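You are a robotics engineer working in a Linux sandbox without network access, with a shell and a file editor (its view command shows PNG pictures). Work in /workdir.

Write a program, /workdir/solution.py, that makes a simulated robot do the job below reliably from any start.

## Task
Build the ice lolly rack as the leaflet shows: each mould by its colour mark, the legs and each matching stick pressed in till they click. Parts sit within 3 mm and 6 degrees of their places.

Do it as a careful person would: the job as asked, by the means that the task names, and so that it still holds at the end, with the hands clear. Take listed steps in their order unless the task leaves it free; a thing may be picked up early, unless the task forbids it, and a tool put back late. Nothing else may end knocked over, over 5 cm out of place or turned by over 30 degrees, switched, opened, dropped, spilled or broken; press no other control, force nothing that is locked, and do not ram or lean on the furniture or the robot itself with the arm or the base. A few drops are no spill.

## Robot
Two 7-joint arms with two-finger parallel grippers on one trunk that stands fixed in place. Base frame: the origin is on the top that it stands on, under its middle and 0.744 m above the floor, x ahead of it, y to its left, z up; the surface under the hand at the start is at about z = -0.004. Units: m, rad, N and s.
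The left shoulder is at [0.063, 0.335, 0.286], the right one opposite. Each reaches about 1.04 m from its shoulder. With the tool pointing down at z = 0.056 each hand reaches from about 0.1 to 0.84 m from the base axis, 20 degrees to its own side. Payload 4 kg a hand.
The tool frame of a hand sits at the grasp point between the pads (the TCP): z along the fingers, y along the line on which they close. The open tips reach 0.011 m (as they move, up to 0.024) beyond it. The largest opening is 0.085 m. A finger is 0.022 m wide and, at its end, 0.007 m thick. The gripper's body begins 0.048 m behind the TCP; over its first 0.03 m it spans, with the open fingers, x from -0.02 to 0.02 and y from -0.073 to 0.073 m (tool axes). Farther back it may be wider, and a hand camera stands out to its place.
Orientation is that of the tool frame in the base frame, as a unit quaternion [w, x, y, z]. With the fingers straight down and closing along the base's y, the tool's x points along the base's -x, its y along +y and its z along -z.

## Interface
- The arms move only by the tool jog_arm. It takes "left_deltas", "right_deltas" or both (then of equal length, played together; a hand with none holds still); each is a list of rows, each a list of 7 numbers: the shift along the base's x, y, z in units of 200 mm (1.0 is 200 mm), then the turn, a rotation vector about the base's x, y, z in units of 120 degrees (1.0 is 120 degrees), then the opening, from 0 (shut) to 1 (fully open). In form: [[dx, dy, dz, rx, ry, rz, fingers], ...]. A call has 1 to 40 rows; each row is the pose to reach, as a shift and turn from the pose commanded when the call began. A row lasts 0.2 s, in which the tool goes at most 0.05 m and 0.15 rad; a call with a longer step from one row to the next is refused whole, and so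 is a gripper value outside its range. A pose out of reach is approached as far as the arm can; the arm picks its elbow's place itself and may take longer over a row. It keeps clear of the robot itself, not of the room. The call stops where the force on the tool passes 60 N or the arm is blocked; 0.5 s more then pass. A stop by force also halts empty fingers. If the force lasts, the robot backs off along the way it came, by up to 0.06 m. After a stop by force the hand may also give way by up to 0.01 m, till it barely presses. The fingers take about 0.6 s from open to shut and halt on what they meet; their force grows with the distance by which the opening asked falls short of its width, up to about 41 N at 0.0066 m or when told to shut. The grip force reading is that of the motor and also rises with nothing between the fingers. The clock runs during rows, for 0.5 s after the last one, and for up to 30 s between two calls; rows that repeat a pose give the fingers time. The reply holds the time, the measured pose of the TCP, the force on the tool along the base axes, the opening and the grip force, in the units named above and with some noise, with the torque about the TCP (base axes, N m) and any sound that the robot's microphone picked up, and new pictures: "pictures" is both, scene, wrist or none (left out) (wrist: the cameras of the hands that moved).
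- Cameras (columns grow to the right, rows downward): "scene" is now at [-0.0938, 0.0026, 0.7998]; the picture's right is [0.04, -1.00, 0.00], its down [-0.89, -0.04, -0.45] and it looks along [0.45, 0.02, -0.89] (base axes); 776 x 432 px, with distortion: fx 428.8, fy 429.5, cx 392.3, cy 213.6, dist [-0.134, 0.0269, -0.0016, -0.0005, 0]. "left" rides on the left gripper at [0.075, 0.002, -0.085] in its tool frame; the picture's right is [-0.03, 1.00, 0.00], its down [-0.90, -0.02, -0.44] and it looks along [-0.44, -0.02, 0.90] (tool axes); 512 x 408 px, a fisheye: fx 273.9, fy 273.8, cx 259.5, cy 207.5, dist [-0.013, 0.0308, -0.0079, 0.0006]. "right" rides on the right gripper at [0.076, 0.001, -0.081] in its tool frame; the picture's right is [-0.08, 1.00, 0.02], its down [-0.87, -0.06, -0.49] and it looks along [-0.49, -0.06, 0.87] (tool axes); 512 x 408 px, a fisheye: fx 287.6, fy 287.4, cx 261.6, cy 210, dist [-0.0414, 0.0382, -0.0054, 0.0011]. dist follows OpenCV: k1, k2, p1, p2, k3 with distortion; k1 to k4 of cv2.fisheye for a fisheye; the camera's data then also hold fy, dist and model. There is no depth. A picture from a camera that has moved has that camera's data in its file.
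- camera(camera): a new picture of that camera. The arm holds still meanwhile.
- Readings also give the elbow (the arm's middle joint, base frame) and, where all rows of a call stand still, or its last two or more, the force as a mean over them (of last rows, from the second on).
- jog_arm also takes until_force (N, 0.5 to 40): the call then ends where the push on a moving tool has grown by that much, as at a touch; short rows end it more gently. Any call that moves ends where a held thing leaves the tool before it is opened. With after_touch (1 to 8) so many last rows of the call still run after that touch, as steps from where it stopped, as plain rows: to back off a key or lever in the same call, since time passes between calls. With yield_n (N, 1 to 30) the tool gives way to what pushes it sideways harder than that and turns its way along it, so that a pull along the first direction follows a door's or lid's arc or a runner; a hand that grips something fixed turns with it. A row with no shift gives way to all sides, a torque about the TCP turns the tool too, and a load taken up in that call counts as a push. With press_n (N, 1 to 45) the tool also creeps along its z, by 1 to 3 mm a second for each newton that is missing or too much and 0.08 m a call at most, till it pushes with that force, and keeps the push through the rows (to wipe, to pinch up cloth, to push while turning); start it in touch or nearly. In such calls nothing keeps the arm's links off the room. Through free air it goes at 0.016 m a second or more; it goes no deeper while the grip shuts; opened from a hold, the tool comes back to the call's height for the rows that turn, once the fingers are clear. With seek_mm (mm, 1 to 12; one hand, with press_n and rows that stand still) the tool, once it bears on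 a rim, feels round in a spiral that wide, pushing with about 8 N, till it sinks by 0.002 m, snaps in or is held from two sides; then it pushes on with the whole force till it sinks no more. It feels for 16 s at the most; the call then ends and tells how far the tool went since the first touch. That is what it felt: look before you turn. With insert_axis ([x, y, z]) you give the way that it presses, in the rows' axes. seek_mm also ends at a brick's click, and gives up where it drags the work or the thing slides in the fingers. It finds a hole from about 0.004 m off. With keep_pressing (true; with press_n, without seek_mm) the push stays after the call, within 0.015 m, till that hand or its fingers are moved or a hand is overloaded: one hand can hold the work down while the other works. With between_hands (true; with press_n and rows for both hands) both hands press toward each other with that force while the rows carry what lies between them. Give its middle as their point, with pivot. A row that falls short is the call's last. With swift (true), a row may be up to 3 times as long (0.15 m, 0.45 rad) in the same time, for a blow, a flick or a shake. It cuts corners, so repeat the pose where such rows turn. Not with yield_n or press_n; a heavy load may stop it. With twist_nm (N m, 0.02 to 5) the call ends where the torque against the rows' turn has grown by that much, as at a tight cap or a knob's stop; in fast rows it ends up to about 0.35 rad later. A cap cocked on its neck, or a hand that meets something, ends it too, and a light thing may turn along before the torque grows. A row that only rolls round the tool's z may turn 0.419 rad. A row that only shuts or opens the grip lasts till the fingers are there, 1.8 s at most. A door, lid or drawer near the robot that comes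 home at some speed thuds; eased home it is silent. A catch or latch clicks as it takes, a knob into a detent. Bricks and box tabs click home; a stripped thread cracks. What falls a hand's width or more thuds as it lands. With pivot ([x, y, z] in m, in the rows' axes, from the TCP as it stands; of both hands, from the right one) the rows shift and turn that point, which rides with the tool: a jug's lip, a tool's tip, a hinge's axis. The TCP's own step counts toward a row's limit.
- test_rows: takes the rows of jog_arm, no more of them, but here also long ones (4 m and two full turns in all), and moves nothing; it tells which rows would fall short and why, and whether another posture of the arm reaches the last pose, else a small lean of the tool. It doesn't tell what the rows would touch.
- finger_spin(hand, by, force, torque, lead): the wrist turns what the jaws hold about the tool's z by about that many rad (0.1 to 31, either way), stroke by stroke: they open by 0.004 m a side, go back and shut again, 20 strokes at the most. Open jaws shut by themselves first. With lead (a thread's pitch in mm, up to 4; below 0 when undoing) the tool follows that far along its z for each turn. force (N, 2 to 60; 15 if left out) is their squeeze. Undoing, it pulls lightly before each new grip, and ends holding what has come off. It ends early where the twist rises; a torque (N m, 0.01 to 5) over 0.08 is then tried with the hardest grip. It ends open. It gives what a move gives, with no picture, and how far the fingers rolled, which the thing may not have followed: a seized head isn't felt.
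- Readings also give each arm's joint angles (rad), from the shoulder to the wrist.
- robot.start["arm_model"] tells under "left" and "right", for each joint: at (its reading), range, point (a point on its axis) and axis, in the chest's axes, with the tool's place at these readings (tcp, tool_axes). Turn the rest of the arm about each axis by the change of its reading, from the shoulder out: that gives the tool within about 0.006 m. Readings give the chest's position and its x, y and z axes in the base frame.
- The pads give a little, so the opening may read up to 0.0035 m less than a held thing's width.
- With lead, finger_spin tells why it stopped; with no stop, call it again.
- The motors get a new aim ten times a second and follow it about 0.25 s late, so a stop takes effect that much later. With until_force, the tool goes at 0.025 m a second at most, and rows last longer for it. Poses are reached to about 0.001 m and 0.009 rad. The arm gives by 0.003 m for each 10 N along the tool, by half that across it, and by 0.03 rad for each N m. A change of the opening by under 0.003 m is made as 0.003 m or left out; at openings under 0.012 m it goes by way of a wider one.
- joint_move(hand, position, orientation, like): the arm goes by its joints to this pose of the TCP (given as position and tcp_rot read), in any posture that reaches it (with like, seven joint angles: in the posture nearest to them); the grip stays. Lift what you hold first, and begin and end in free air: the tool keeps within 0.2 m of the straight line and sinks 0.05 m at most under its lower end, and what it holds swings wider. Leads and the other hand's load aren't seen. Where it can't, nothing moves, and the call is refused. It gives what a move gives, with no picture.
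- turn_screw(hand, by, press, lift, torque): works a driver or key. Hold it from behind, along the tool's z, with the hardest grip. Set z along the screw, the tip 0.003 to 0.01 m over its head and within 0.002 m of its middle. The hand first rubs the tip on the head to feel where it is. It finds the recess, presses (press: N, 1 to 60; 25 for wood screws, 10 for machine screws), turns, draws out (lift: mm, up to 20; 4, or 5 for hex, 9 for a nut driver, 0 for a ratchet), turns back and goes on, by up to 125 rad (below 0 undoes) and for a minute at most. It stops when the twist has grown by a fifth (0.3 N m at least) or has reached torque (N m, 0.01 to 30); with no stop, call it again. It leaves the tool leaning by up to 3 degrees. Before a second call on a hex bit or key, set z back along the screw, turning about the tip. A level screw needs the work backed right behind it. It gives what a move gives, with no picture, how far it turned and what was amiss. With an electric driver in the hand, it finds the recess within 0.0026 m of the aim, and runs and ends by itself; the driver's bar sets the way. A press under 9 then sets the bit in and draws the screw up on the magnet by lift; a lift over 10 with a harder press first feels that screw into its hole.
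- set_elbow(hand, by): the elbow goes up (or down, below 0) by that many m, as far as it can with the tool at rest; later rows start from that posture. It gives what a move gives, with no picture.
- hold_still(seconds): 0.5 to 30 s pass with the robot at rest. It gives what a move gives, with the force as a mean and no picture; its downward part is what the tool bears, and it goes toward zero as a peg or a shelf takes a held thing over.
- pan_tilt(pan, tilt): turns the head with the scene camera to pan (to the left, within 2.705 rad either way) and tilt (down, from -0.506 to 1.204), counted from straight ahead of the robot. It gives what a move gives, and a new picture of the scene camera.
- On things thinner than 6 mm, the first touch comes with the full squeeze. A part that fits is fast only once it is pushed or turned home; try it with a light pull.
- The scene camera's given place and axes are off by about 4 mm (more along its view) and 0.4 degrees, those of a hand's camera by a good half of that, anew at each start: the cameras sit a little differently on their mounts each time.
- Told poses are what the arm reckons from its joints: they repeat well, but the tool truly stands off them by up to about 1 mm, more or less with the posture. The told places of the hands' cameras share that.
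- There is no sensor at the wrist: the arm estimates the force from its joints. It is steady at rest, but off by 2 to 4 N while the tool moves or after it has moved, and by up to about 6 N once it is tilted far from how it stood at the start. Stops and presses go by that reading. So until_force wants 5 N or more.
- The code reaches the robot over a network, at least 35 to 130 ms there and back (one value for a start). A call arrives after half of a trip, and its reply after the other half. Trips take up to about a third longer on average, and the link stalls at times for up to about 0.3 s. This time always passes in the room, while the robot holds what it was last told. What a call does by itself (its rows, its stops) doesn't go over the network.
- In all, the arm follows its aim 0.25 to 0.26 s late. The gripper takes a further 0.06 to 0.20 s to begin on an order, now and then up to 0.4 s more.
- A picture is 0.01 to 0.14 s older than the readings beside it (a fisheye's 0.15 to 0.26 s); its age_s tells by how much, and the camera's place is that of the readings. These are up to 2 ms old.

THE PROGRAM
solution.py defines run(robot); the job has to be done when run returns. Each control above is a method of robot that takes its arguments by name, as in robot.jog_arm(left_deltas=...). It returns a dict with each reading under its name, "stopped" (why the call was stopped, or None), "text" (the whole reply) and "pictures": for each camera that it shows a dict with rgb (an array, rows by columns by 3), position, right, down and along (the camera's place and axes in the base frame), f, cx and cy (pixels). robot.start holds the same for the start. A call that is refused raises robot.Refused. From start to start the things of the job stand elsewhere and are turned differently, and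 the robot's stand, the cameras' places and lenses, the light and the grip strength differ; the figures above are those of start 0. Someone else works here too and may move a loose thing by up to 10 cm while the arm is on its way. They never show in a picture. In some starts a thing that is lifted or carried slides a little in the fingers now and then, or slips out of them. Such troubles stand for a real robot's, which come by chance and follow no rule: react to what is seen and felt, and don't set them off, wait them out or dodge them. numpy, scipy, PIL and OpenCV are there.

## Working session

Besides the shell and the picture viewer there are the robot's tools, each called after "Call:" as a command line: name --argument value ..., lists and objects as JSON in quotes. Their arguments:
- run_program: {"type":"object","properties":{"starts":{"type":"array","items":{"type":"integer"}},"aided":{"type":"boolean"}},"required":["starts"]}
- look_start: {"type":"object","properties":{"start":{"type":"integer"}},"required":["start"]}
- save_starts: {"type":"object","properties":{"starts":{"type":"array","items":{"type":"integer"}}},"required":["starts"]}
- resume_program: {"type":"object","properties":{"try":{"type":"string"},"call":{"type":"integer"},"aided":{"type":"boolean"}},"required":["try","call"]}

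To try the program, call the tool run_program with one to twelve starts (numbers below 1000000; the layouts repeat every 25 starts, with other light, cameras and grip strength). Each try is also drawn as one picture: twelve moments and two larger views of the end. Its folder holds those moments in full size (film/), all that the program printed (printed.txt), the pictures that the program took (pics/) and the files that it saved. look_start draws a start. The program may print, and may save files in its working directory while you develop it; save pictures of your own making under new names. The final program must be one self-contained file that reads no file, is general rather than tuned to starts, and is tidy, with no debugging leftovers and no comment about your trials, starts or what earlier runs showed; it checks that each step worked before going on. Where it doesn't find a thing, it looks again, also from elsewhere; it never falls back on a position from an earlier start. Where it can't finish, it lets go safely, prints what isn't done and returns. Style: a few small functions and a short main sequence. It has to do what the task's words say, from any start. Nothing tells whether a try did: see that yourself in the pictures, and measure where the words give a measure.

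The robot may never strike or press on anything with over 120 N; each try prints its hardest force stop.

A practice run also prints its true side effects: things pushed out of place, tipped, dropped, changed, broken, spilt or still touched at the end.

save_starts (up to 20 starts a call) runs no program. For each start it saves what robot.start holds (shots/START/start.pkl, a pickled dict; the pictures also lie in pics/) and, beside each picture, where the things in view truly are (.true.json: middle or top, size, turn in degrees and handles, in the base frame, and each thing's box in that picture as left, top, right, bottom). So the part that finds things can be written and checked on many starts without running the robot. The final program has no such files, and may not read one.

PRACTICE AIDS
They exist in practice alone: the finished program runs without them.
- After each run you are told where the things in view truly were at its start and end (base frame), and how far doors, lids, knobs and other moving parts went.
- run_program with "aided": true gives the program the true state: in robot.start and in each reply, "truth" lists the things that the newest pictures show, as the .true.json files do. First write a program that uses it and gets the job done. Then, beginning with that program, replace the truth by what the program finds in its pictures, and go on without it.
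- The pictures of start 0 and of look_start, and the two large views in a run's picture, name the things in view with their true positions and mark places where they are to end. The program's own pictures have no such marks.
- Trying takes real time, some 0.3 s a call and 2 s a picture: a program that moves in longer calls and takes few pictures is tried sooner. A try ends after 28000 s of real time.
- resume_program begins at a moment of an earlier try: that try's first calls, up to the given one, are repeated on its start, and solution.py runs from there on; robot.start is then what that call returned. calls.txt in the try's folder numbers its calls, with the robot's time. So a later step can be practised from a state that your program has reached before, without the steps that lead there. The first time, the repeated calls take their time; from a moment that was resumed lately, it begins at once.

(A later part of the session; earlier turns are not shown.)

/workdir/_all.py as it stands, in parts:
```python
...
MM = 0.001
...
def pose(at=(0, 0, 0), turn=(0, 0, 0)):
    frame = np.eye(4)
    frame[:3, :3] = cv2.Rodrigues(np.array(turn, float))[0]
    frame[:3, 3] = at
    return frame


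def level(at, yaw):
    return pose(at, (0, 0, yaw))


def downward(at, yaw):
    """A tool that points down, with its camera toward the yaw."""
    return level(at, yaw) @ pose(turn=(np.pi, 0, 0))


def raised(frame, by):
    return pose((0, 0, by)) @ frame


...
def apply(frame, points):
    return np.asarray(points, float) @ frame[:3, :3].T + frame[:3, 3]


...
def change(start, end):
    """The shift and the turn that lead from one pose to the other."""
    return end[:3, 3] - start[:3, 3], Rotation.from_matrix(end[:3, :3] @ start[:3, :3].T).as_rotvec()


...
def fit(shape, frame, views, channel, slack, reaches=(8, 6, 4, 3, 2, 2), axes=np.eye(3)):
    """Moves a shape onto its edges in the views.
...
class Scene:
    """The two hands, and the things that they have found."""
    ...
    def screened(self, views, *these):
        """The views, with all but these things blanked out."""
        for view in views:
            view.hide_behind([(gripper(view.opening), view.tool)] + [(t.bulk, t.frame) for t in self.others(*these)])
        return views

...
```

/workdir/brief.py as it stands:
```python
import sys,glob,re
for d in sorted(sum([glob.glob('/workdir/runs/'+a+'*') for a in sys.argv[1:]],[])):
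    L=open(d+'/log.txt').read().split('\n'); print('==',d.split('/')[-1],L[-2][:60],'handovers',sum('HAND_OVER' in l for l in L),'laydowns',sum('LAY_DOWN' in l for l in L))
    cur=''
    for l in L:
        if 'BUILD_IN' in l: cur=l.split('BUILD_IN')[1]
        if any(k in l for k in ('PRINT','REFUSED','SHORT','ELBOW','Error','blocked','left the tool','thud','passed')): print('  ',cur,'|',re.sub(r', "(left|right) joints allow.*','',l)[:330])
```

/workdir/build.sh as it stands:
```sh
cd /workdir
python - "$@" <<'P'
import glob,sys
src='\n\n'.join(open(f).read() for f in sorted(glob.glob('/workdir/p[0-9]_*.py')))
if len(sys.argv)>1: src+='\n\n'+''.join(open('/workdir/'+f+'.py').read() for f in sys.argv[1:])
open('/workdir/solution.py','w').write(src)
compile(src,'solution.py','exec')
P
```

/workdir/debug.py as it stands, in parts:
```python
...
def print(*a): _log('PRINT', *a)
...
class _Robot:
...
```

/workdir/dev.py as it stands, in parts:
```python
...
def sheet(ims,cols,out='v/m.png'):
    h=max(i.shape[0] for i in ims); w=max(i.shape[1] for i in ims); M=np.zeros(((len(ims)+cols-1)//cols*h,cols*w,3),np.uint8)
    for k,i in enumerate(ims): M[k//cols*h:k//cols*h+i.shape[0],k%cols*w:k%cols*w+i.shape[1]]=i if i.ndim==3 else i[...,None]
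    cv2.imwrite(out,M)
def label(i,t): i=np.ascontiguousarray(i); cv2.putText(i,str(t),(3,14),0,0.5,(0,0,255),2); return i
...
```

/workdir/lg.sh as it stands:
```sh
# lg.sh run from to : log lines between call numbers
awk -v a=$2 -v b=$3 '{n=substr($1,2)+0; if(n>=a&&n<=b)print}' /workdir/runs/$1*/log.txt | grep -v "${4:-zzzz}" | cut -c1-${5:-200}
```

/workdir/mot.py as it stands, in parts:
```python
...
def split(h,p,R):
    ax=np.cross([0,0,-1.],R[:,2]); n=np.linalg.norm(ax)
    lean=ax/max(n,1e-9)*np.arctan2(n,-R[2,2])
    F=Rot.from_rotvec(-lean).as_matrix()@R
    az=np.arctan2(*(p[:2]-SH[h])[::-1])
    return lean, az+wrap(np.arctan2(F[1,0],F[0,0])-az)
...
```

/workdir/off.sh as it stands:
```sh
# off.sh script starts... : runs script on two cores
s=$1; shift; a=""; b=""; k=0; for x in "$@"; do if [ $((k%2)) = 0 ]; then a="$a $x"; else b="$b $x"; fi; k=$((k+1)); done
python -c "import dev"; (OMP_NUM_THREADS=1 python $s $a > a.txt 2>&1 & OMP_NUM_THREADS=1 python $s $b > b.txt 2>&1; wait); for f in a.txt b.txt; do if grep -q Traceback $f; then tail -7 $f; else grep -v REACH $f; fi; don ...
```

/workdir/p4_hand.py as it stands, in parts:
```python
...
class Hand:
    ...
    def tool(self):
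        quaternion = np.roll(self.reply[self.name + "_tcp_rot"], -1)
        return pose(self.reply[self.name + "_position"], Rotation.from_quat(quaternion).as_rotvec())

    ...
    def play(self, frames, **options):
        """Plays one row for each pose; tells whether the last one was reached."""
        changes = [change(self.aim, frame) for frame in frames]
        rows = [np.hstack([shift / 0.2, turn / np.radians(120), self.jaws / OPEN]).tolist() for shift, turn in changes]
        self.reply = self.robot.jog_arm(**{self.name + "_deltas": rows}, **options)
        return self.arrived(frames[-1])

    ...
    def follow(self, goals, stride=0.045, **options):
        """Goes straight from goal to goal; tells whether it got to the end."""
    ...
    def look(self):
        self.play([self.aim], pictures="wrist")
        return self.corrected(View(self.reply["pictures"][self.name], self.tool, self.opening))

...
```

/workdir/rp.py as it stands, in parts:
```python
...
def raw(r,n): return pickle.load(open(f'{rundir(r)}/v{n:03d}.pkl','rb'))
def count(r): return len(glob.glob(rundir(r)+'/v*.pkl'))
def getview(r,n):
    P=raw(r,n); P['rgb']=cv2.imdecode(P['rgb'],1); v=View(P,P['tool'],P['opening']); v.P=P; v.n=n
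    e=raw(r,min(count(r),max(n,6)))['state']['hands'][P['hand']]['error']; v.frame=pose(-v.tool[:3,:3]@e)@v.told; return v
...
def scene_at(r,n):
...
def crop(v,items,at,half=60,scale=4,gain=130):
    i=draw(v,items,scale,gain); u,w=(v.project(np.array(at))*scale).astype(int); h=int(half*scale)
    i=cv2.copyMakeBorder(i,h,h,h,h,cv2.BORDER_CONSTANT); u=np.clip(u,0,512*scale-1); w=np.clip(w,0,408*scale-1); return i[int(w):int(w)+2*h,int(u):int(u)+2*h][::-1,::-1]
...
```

```bash
cd /workdir && python brief.py 021_start123 021_start124 | grep -v REFUSED | cut -c1-200 | head -14; grep -n 'BUILD_IN green stick' runs/021_start124/log.txt | head -1;  sh lg.sh 021_start124 570 610 'set_elbow\|SHORT\|grip' 170 | head -32; echo; sh lg.sh 021_start117 62 124 'set_elbow\|SHORT\|grip\|recog' 170
```

```text
== 021_start123 [581 1204] END handovers 2 laydowns 2
== 021_start124 [629 1350] END handovers 3 laydowns 2
    leg | [100 254]    SHORT left want (327.7,-348.2,122.1 yaw 1.0 tilt 159.8) got (322.4,-348.1,114.5 yaw 0.9 tilt 160.4) [1.4, 1.18, 0.264, 0.525, 0.091, 1.374, -1.339] ["left joints allow a turn ab
    leg | [116 312]    SHORT left want (331.5,-343.2,160.8 yaw 0.6 tilt 159.9) got (332.8,-337.5,158.9 yaw 0.6 tilt 160.4) [1.382, 1.108, 0.255, 0.543, 0.103, 1.408, -1.3] ["left joints allow a turn a
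    green stick | [613 1334]    left {} pos [0.3087, -0.2768, 0.2271] F [-1.1, 8.9, 2.3] open 0.0176 heard None the force on the tool passed its limit at 91 N (the readings are from after the stop)
    green stick | [613 1334]    SHORT left want (304.7,-304.7,256.5 yaw 180.0 tilt 170.4) got (308.7,-276.8,227.1 yaw -174.4 tilt 171.7) [1.087, 1.101, -0.286, 0.311, 0.136, 1.826, 1.847] ["left joint
    green stick | [613 1334] PRINT the left arm did not get where it should; trying again
    green stick | [614 1335]    SHORT left want (308.7,-276.8,199.4 yaw -174.4 tilt 171.7) got (308.6,-275.8,226.8 yaw -174.5 tilt 172.2) [1.077, 1.07, -0.29, 0.38, 0.136, 1.773, 1.843] ["left joints 
    green stick | [614 1335] PRINT the left arm did not get where it should; trying again
    green stick | [615 1336]    SHORT left want (308.6,-275.8,214.2 yaw -174.5 tilt 172.2) got (309.4,-276.4,223.7 yaw -174.4 tilt 172.5) [1.075, 1.065, -0.29, 0.401, 0.138, 1.754, 1.841] ["left joint
    green stick | [616 1337]    SHORT left want (308.6,-275.8,214.2 yaw -174.5 tilt 172.2) got (309.9,-276.5,223.5 yaw -174.4 tilt 172.5) [1.072, 1.061, -0.291, 0.41, 0.136, 1.745, 1.841] ["left joint
    green stick | [616 1337] PRINT the left arm did not get where it should; trying again
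    green stick | [617 1338]    left {} pos [0.3093, -0.2707, 0.2262] F [-1.6, 11.7, 9.7] open 0.0136 heard None the force on the tool passed its limit at 71 N (the readings are from after the stop)
    green stick | [617 1338]    SHORT left want (309.9,-276.5,217.0 yaw -174.4 tilt 172.5) got (309.3,-270.7,226.2 yaw -174.4 tilt 172.0) [1.087, 1.089, -0.283, 0.339, 0.148, 1.822, 1.845] ["left join
473:[599 1302] BUILD_IN green stick
[570 1243]    right {'until_force': 8} pos [0.3024, -0.1957, 0.1946] F [-1.2, 1.4, -1.5] open 0.0112 heard None TOUCH
[571 1245]    right {'press_n': 18} pos [0.3025, -0.1955, 0.1753] F [-1.8, -1.0, 19.1] open 0.0112 heard None None
[572 1248]    right {'press_n': 30} pos [0.3025, -0.1958, 0.1561] F [-4.3, -2.6, 30.4] open 0.0112 heard snap None
[573 1250]    right {'press_n': 1} pos [0.3021, -0.196, 0.1566] F [0.6, 0.8, 0.8] open 0.0112 heard None None
[576 1254] BUILD_IN yellow stick
[579 1263]   view 90 left (477.9,182.0,209.3 yaw -91.9 tilt 179.9)
[582 1270]   view 91 left (477.3,181.4,209.2 yaw -6.0 tilt 179.7)
[582 1270]   fit inspect yellow stick sup 0.76 seen 72 moved [0.7 1.1 1.4] [ 1.   0.4 -1. ] err [ 0.3 -0.3  1.3] dyaw 0.1 truetilt 0 age 0
[586 1276]    left {'until_force': 8} pos [0.4784, 0.1831, 0.1122] F [-1.5, 1.5, 2.3] open 0.0208 heard None None
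[587 1278]   grasped yellow stick 0.0109 expected 0.011
[589 1282] LINE_UP left
[591 1286]   view 92 left (300.3,-249.8,254.3 yaw -0.2 tilt 179.7)
[591 1286]   fit line_up yellow stick sup 0.45 seen 41 moved [-1.1  0.  -0.4] [0. 0. 0.] err [-1.  -0.7  0.8] dyaw -0.2 truetilt 0 age 0
[591 1286]   fit line_up yellow mould sup 0.74 seen 32 moved [-0.5 -1.9  0. ] [ 0.   0.  -0.2] err [-1.4 -0.9 -0.6] dyaw -0.3 truetilt 0 age 0
[593 1290]    left {'until_force': 8} pos [0.3009, -0.2524, 0.1903] F [-1.1, 1.4, 0.7] open 0.0109 heard None TOUCH
[594 1293]    left {'press_n': 18} pos [0.3015, -0.2523, 0.1784] F [-0.8, 2.6, 11.8] open 0.0109 heard None None
[595 1296]    left {'press_n': 30} pos [0.3019, -0.2524, 0.1582] F [-4.4, 8.3, 30.6] open 0.0109 heard snap None
[596 1298]    left {'press_n': 1} pos [0.3008, -0.2517, 0.1623] F [-2.7, 1.4, 2.1] open 0.0109 heard None None
[599 1302] BUILD_IN green stick
[601 1308]   view 93 left (395.2,183.7,209.1 yaw -76.8 tilt 179.9)
[604 1314]   view 94 left (395.4,183.6,209.5 yaw 9.3 tilt 179.9)
[604 1314]   fit inspect green stick sup 0.79 seen 72 moved [0.6 0.6 1.2] [ 0.6 -0.3  0.5] err [-0.4 -0.7  1.2] dyaw -0.5 truetilt 0 age 0
[608 1321]    left {'until_force': 8} pos [0.3924, 0.1839, 0.1143] F [-0.3, 0.8, 2.7] open 0.0208 heard None None
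[609 1323]   grasped green stick 0.0109 expected 0.011

[65 168]   view 18 left (296.4,338.9,213.3 yaw 80.3 tilt 179.9)
[68 174]   view 19 left (296.1,338.9,213.0 yaw -5.8 tilt 179.8)
[68 174]   fit inspect leg sup 0.84 seen 92 moved [-0.1  0.6  1.5] [ 0.   0.  -0.2] err [-0.2  0.2  3.2] dyaw 0.1 truetilt 0 age 0
[72 181]    left {'until_force': 8} pos [0.2946, 0.3396, 0.0982] F [-0.7, 0.3, 1.3] open 0.0164 heard None None
[73 183]   grasped leg 0.006 expected 0.0061
[75 186] LINE_UP left
[77 191]   view 20 left (337.9,-59.5,140.3 yaw -3.4 tilt 179.9)
[77 191]   fit line_up leg sup 0.25 seen 41 moved [ 0.5 -0.   0.1] [ 0.   0.1 -0. ] err [0.5 0.4 3.4] dyaw -0.4 truetilt 0 age 0
[77 191]   fit line_up base sup 0.84 seen 184 moved [-0.9  0.8  0. ] [0.  0.  0.2] 
[79 194]    left {'until_force': 8} pos [0.3373, -0.0596, 0.113] F [-0.3, -0.1, -0.5] open 0.006 heard None TOUCH
[80 209]    left {'press_n': 10, 'seek_mm': 4} pos [0.3371, -0.0549, 0.0991] F [2.9, -0.3, -0.6] open 0.006 heard snap it sank and bears again, or is held from two sides
[81 212]    left {'press_n': 1} pos [0.3365, -0.0549, 0.0989] F [0.0, -2.6, -2.4] open 0.006 heard None None
[84 217] MAKE_ROOM leg
[84 217] BUILD_IN leg
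[86 224]   view 21 left (306.3,406.8,213.7 yaw 81.1 tilt 180.0)
[89 229]   view 22 left (306.6,406.2,212.7 yaw -4.7 tilt 179.8)
[89 229]   fit inspect leg sup 0.83 seen 92 moved [-0.2  0.5  1.8] [0.  0.  0.1] err [-1.   0.5  3.7] dyaw 0.2 truetilt 0 age 0
[93 237]    left {'until_force': 8} pos [0.3054, 0.4062, 0.0988] F [-1.9, 1.1, -0.1] open 0.0159 heard None None
[94 238]   grasped leg 0.006 expected 0.0061
[97 243] LINE_UP left
[99 247]   view 23 left (349.0,174.1,140.5 yaw -3.1 tilt 179.7)
[99 247]   fit line_up leg sup 0.22 seen 41 moved [ 1.4 -0.1 -0.3] [ 0.   0.1 -0. ] err [0.7 0.8 3.1] dyaw -0.1 truetilt 0 age 0
[99 247]   fit line_up base sup 0.75 seen 112 moved [-1.7  1.3  0. ] [ 0.   0.  -0.7] 
[101 249]    left {'until_force': 8} pos [0.3486, 0.1745, 0.1136] F [1.8, 1.6, 1.6] open 0.006 heard None TOUCH
[102 266]    left {'press_n': 10, 'seek_mm': 4} pos [0.3475, 0.174, 0.1093] F [1.0, 0.6, 11.1] open 0.006 heard None None
[106 271]    left {'until_force': 8} pos [0.3462, 0.175, 0.1176] F [1.8, 0.6, -1.1] open 0.006 heard None TOUCH
[107 278]    left {'press_n': 10, 'seek_mm': 4} pos [0.3515, 0.172, 0.1072] F [-0.8, 0.8, 0.0] open 0.006 heard None it sank and bears again, or is held from two sides
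[110 281]    left {'until_force': 8} pos [0.3513, 0.175, 0.1169] F [1.5, 0.6, 0.2] open 0.006 heard None TOUCH
[111 288]    left {'press_n': 10, 'seek_mm': 4} pos [0.3547, 0.1722, 0.1081] F [0.1, 1.0, 0.6] open 0.006 heard None it sank and bears again, or is held from two sides
[114 292]    left {'until_force': 8} pos [0.343, 0.1753, 0.1106] F [1.3, 1.7, 1.3] open 0.006 heard None TOUCH
[115 309]    left {'press_n': 10, 'seek_mm': 4} pos [0.3387, 0.1751, 0.1088] F [4.7, -1.9, 8.5] open 0.006 heard None None
[119 314]    left {'until_force': 8} pos [0.3542, 0.174, 0.1064] F [2.1, 0.8, -1.4] open 0.006 heard None TOUCH
[120 331]    left {'press_n': 10, 'seek_mm': 4} pos [0.356, 0.1693, 0.1041] F [2.9, 11.1, 5.9] open 0.0064 heard None None
[121 333]    left {'press_n': 18} pos [0.3559, 0.1692, 0.104] F [0.8, 12.3, 15.9] open 0.0068 heard None None
[122 336]    left {'press_n': 30} pos [0.3559, 0.1692, 0.104] F [-2.3, 13.8, 31.0] open 0.0068 heard None None
[123 339]    left {'press_n': 45} pos [0.3559, 0.1692, 0.104] F [-5.2, 15.2, 45.7] open 0.0068 heard None None
[124 341]    left {'press_n': 1} pos [0.3541, 0.1687, 0.1044] F [2.5, 8.2, 1.3] open 0.0068 heard None None
[124 341] PRINT the leg did not go home; trying again
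```

```bash
cd /workdir
python - <<'E'
from rp import *
ims=[]
for r,n,name in (('021_start114',79,'purple'),('021_start114',80,'purple'),('021_start119',93,'orange'),('021_start119',94,'orange'),('021_start124',92,'yellow')):
    v=getview(r,n); sc=scene_at(r,n); s,m=sc.get(name+' stick'),sc.get(name+' mould'); sc.screened([v],s,m)
    ims.append(label(crop(v,[(s.look.shape,s.frame),(m.mouth.shape,m.frame)],apply(s.frame,(0,0,-.02)),85,3.5),n))
v=getview('021_start117',23); sc=scene_at('021_start117',23); sc.screened([v],sc.base,sc.legs[1])
ims.append(label(crop(v,[(sc.base.look.shape,sc.base.frame),(sc.legs[1].look.shape,sc.legs[1].frame)],apply(sc.legs[1].frame,(0,0,-.05)),85,3.5),23))
sheet(ims,3)
print([t for t in v.P['truth'] if 'leg' in t['name']])
E
```

```text
[{'name': 'rack leg', 'centre': [0.35, 0.173, 0.096], 'size': [0.006, 0.092, 0.101], 'yaw': 87.0, 'tilt': 0, 'foot_top_z': [0.046, 0.146]}, {'name': 'rack leg', 'centre': [0.336, -0.058, 0.056], 'size': [0.006, 0.092, 0.101], 'yaw': 86.0, 'tilt': 0, 'foot_top_z': [0.005, 0.106]}]
```

View /workdir/v/m.png

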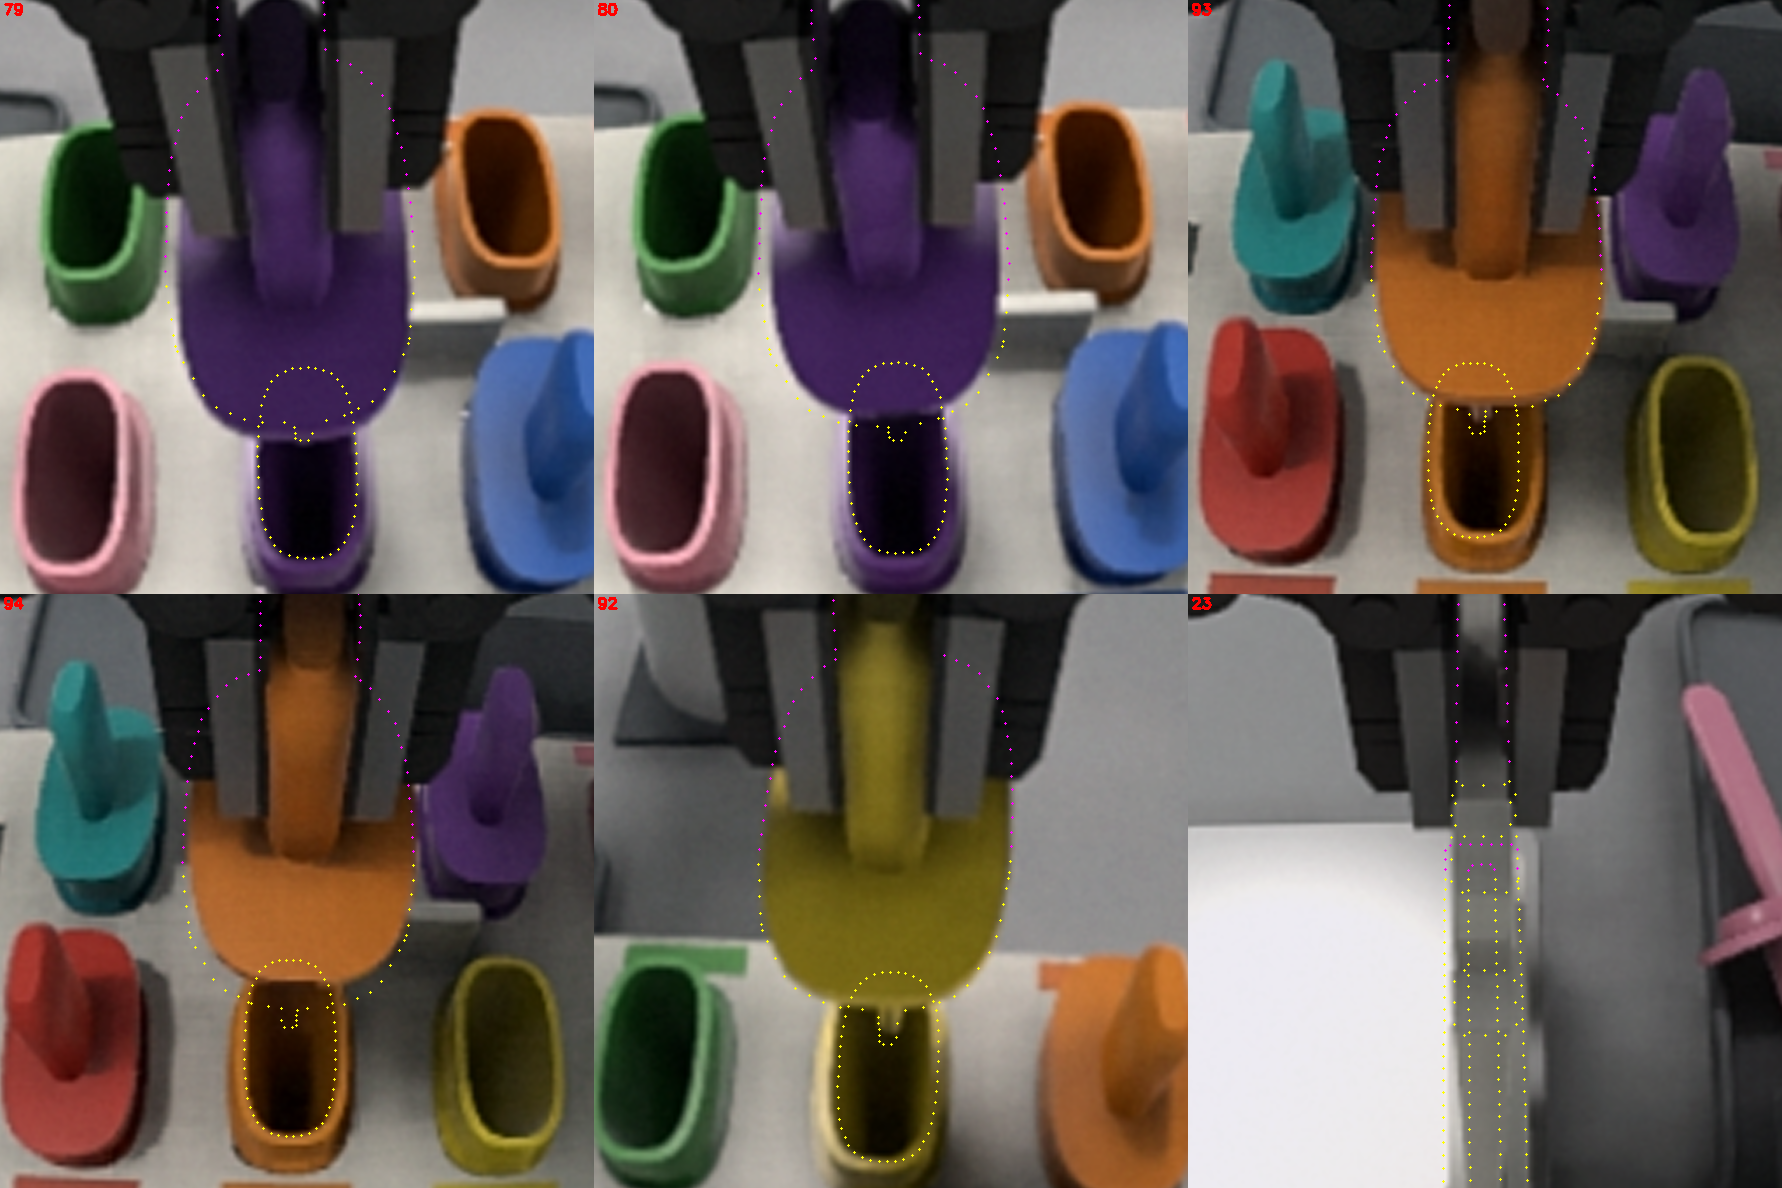

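```bash
cd /workdir && cat > t23.py <<'E'
# residual camera translation (tool axes) from true poses of upright moulds' mouths
from rp import *
def one(r):
    out={}
    N=count(r); size=raw(r,N)['state']['size']; sc=scene_at(r,N); mouth=sc.moulds[0].mouth.shape
    A={'left':[],'right':[]}
    for n in range(18,N+1):
        v=getview(r,n); sc=scene_at(r,n); sc.screened([v],*sc.moulds)
        for t in v.P['truth'] or []:
            if 'mould' in t['name'] and t['tilt']==0:
                m=sc.get(t['name'])
                if any(h.part is m for h in sc.hands) or sc.get(t['name'].replace('mould','stick')).built: continue
                F=level(np.add(t['centre'],(0,0,.05*size)),np.radians(t['yaw']+90))
                if norm((F[:3,3]-v.tool[:3,3])[:2])>.13: continue
                M=fit(mouth,F,[v],'dark',(.003,.003,0,0,0,.01,0),(6,4,3,2,2))
                if M.support>.6:
                    e=(M.frame[:3,3]-F[:3,3])@v.tool[:3,:3]; d=(F[:3,3]-v.frame[:3,3])@v.tool[:3,:3]
                    if norm(e)<.005: A[v.P['hand']].append((e,d))
    for h,L in A.items():
        if len(L)<15: continue
        e,d=map(np.array,zip(*L)); M=np.vstack([np.column_stack([1+0*d[:,0],0*d[:,0],-d[:,0]/d[:,2]-.38]),np.column_stack([0*d[:,0],1+0*d[:,0],-d[:,1]/d[:,2]])]); b=np.r_[e[:,0],e[:,1]]
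        x=np.linalg.lstsq(M,b,rcond=None)[0]
        print(r,h,len(L),*(x*1e3).round(2),'rms',(np.std(b-M@x)*1e3).round(2),'calib',*(raw(r,N)['state']['hands'][h]['error']*1e3).round(2))
for r in sys.argv[1:]: one(r)
E
time sh off.sh t23.py $(cd runs; ls -d 019_* 021_*) > t23.txt; cat t23.txt | head -12; python - <<'E'
import numpy as np
for h in ('left','right'):
    a=np.array([[float(x) for x in l.split()[3:6]+l.split()[9:12]] for l in open('/workdir/t23.txt') if h in l]); print(h,len(a),a.mean(0).round(2),a.std(0).round(2))
E
```

```text
                           ~~~^^^
  File "/workdir/t23.py", line 11, in one
    m=sc.get(t['name'])
  File "/workdir/rp.py", line 26, in <lambda>
    sc.get=lambda n:[t for t in sc.things if t.name==n][0]
                    ~~~~~~~~~~~~~~~~~~~~~~~~~~~~~~~~~~~^^^
IndexError: list index out of range
019_start106 right 91 -1.01 -0.29 -0.5 rms 0.35 calib 2.86 -0.15 1.14
019_start108 right 105 -1.32 -0.82 -0.85 rms 0.44 calib 1.01 -2.77 2.03
019_start110 left 17 -0.88 -0.15 -0.18 rms 0.41 calib 3.27 -3.42 0.66
019_start110 right 109 0.06 0.45 0.49 rms 0.46 calib 4.37 1.47 -1.67
019_start112 left 17 -0.7 -0.55 0.32 rms 0.38 calib 1.63 0.61 0.42
left 5 [-1.1  -0.22  0.01  1.75 -1.19 -0.16] [0.43 0.38 0.31 1.38 1.5  1.46]
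right 10 [-0.85 -0.25 -0.01  2.42 -0.5   1.33] [0.5  0.43 0.46 1.94 1.63 1.93]
real	3m31.189s
user	4m28.129s
sys	0m1.297s
```

```bash
cd /workdir
cat > x2.py <<'E'
def run(robot):
    r=_Robot(robot); _l=_log
    globals()['_log']=lambda *a:None
    sc=Scene(r); L=sc.left; L.jaws=0
    T=downward((0.3515,0.1750,0.1136),np.radians(-3.8))
    for along in (0,1,-1,2,-2,3,-3):
        for across in (-1.8,-0.9,0,0.9,1.8):
            A=T@pose((along*MM,-across*MM,0))
            L.play([raised(A,.004)]*4); F0=np.array(L.reply['left_ft_force']); M0=np.array(L.reply['left_wrist_torque'])
            L.follow([raised(A,-.0035)],MM,until_force=5); st=L.reply['stopped']; h=L.reply.get('heard')
            L.play([L.aim]*3)
            _l(along,across,(apply(inv(T),L.tool[:3,3])*(1e3,-1e3,-1e3)).round(1),np.degrees(change(T,L.tool)[1]).round(2),'F',(L.reply['left_ft_force']-F0).round(1),'M',(L.reply['left_wrist_torque']-M0).round(2),'T' if st else '',h or '')
            if h: return
            L.play([raised(L.aim,.006)]*2)
        L.look(); _l([(t['centre'],t['yaw'],t['tilt']) for t in L.reply['truth'] if 'leg' in t['name']])
E
sh build.sh debug x2
```

```text
(no output)
```

Call:
resume_program --try "021_start117" --call 99 --aided true

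```text
start 117: the program ran to its end; ended at 453 s after 147 calls; force stops 0; side effects: lo leg0 is still touched; picture: runs/022_start117/film.png
truly, at the start (base frame, m): rack plate middle [0.181, -0.089, 0.024], turned 94.0 degrees; red mould middle [0.469, -0.225, 0.055], turned 87.0 degrees; orange mould middle [0.387, -0.282, 0.055], turned 74.0 degrees; yellow mould middle [0.521, -0.401, 0.05], turned -162.0 degrees; green mould middle [0.466, -0.286, 0.055], turned -93.0 degrees; teal mould middle [0.383, -0.409, 0.05], turned -74.0 degrees; blue mould middle [0.393, -0.16, 0.055], turned -93.0 degrees; purple mould middle [0.39, -0.221, 0.055], turned 87.0 degrees; pink mould middle [0.472, -0.164, 0.055], turned 85.0 degrees; rack leg middle [0.307, 0.406, 0.054], turned 85.0 degrees; rack leg middle [0.295, 0.339, 0.054], turned 84.0 degrees; red stick middle [0.409, 0.337, 0.065], turned 100.0 degrees; orange stick middle [0.49, 0.179, 0.03], turned 61.0 degrees; yellow stick middle [0.494, 0.388, 0.065], turned 78.0 degrees; green stick middle [0.488, 0.328, 0.065], turned -99.0 degrees; teal stick middle [0.416, 0.397, 0.065], turned 84.0 degrees
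truly, at the end (base frame, m): rack plate middle [0.181, -0.089, 0.024], turned 94.0 degrees; red mould middle [0.469, -0.225, 0.055], turned 87.0 degrees; orange mould middle [0.387, -0.282, 0.055], turned 74.0 degrees; yellow mould middle [0.521, -0.401, 0.05], turned -162.0 degrees; green mould middle [0.466, -0.286, 0.055], turned -93.0 degrees; teal mould middle [0.383, -0.409, 0.05], turned -74.0 degrees; blue mould middle [0.393, -0.16, 0.055], turned -93.0 degrees; purple mould middle [0.39, -0.221, 0.055], turned 87.0 degrees; pink mould middle [0.472, -0.164, 0.055], turned 85.0 degrees; rack leg middle [0.349, 0.176, 0.076], turned 86.0 degrees; rack leg middle [0.336, -0.058, 0.056], turned 86.0 degrees; red stick middle [0.409, 0.337, 0.065], turned 100.0 degrees; orange stick middle [0.49, 0.179, 0.03], turned 61.0 degrees; yellow stick middle [0.494, 0.388, 0.065], turned 78.0 degrees; green stick middle [0.488, 0.328, 0.065], turned -99.0 degrees; teal stick middle [0.416, 0.398, 0.065], turned 84.0 degrees
```

```bash
cd /workdir && cat runs/022*/log.txt | cut -c1-160
```

```text
[3 251] 0 -1.8 [-0.1 -1.9  0.7] [0.35 0.1  0.13] F [ 0.1 -0.1  1.7] M [0.01 0.01 0.03] T 
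[7 257] 0 -0.9 [-0.2 -1.   0.7] [-0.13 -0.34  0.13] F [ 1.5 -0.6 -0.6] M [0.18 0.38 0.13] T 
[11 263] 0 0 [ 0.3 -0.1 -1.6] [-0.23  0.12 -0.33] F [-0.2 -0.7  0.8] M [0.17 0.01 0.02] T 
[15 269] 0 0.9 [0.4 0.5 0.5] [-0.23  0.12  0.25] F [-0.2  0.5 -1.2] M [-0.07  0.   -0.06] T 
[19 274] 0 1.8 [0.1 2.2 0.9] [ 0.33 -0.36 -0.44] F [0.3 0.9 0.8] M [-0.06  0.01  0.  ] T 
[21 276] [([0.352, 0.177, 0.075], 86.0, 1), ([0.336, -0.058, 0.056], 86.0, 0)]
[24 281] 1 -1.8 [ 1.3 -2.3  0.7] [-0.11  0.12  0.25] F [ 0.6 -2.1  0.3] M [ 0.3   0.08 -0.03] T 
[28 287] 1 -0.9 [ 0.6 -0.4  0.6] [0.46 0.1  0.13] F [1.1 1.  1.7] M [-0.17  0.13 -0.02] T 
[32 293] 1 0 [ 1.5 -1.   0.5] [-0.23  0.12 -0.44] F [0.9 0.7 1.2] M [-0.1   0.17  0.01] T 
[36 298] 1 0.9 [1.5 1.2 0.4] [-0.23  0.01  0.13] F [-0.7  0.8 -0.4] M [-0.17 -0.02 -0.02] T 
[40 304] 1 1.8 [1.1 1.9 0.6] [ 0.45 -0.13  0.13] F [-0.8 -0.5 -1.6] M [ 0.14 -0.02  0.13] T 
[42 306] [([0.353, 0.177, 0.076], 86.0, 0), ([0.336, -0.058, 0.056], 86.0, 0)]
[45 310] -1 -1.8 [-0.9 -1.4  0.5] [-0.22  0.24  0.13] F [-0.4  0.6  1.8] M [-0.01 -0.12 -0.07] T 
[49 316] -1 -0.9 [-0.8 -1.3  0.7] [-0.11  0.   -0.1 ] F [-2.1 -0.7 -0.3] M [ 0.06 -0.28  0.  ] T 
[53 323] -1 0 [-1.  -0.2 -3.8] [ 0.23 -0.01  0.02] F [1.9 1.  0.2] M [-0.38  0.33  0.14]  
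[57 328] -1 0.9 [-0.5  0.7  1.4] [ 0.23 -0.01 -0.1 ] F [2.  6.  0.8] M [-0.8   0.21  0.06] T 
[61 333] -1 1.8 [-1.   2.2  0.6] [-0.23  0.01 -0.1 ] F [-1.4  2.4  1.6] M [-0.32 -0.17  0.01] T 
[63 335] [([0.351, 0.176, 0.076], 86.0, 0), ([0.336, -0.058, 0.056], 86.0, 0)]
[66 340] 2 -1.8 [ 2.2 -1.9  0.6] [-0.   -0.    0.36] F [1.  1.1 1.3] M [-0.14  0.18 -0.05] T 
[70 346] 2 -0.9 [ 2.1 -1.1  0.5] [-0.   0.  -0.1] F [ 1.4 -1.7  0.9] M [ 0.18  0.16 -0.02] T 
[74 351] 2 0 [2.  0.1 0.6] [-0.    0.   -0.21] F [1.5 1.1 2.4] M [-0.11  0.25 -0.01] T 
[78 357] 2 0.9 [2.  0.5 0.6] [-0.   -0.    0.25] F [-2.  -0.7  1.7] M [ 0.13 -0.37  0.06] T 
[82 362] 2 1.8 [2.4 1.7 0.6] [-0.   -0.11 -0.21] F [-1.1  1.5  1.5] M [-0.2  -0.06 -0.04] T 
[84 364] [([0.354, 0.176, 0.075], 86.0, 0), ([0.336, -0.058, 0.056], 86.0, 0)]
[87 369] -2 -1.8 [-1.8 -2.4  0.4] [-0.   -0.    0.13] F [-0.6 -1.1  1.8] M [ 0.17 -0.11  0.1 ] T 
[91 375] -2 -0.9 [-2.  -0.5  0.6] [-0.   -0.    0.13] F [-0.5  0.3  0.1] M [-0.03 -0.08 -0.05] T 
[95 381] -2 0 [-1.7 -0.3 -3.4] [-0.02 -0.46 -0.44] F [ 0.8  1.4 -2.1] M [-0.28 -0.56  0.01]  
[99 386] -2 0.9 [-1.9  0.5  0.7] [0.01 0.23 0.13] F [-2.7 -1.1 -0.3] M [ 0.19 -0.31  0.  ] T 
[103 392] -2 1.8 [-1.4  1.8  0.6] [0.13 0.34 0.13] F [-0.7  0.   0.6] M [-0.09  0.08 -0.01] T 
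[105 394] [([0.351, 0.177, 0.076], 86.0, 1), ([0.336, -0.058, 0.056], 86.0, 0)]
[108 399] 3 -1.8 [ 3.4 -2.3  0.9] [-0.11  0.   -0.21] F [ 0.8 -1.6 -0.4] M [ 0.22  0.14 -0.01] T 
[112 405] 3 -0.9 [ 2.9 -0.9  0.9] [-0.11  0.12  0.25] F [1.  2.2 0.1] M [-0.33  0.28 -0.09] T 
[116 410] 3 0 [3.8 0.5 1. ] [ 0.11 -0.23 -0.21] F [-1.9  0.7  0.1] M [-0.02 -0.28 -0.12] T 
[120 416] 3 0.9 [2.8 0.8 0.9] [ 0.11 -0.23  0.25] F [ 0.1  1.  -0.8] M [-0.12 -0.08  0.05] T 
[124 422] 3 1.8 [2.6 1.7 0.3] [ 0.01  0.34 -0.21] F [-0.3  2.5  3.2] M [-0.38  0.11  0.02] T 
[126 424] [([0.356, 0.176, 0.076], 86.0, 0), ([0.336, -0.058, 0.056], 86.0, 0)]
[129 428] -3 -1.8 [-2.9 -2.4  0.8] [-0.23  0.01  0.13] F [-2.1 -0.5  1.5] M [ 0.09 -0.28 -0.04] T 
[133 434] -3 -0.9 [-2.6 -0.6  0.3] [ 0.34 -0.01  0.13] F [-1.7 -0.1  1.6] M [-0.02 -0.23 -0.05] T 
[137 440] -3 0 [-3.4  0.3  0.5] [-0.11  0.    0.13] F [0.4 1.3 0.1] M [-0.16  0.09  0.02] T 
[141 446] -3 0.9 [-2.9  0.5  0.8] [-0.   -0.   -0.44] F [-2.5  0.8  1.7] M [ 0.01 -0.19 -0.04] T 
[145 451] -3 1.8 [-2.9  1.8  0.7] [-0.12 -0.11  0.13] F [0.7 1.5 1.8] M [-0.14  0.21  0.1 ] T 
[147 453] [([0.349, 0.176, 0.076], 86.0, 0), ([0.336, -0.058, 0.056], 86.0, 0)]
```

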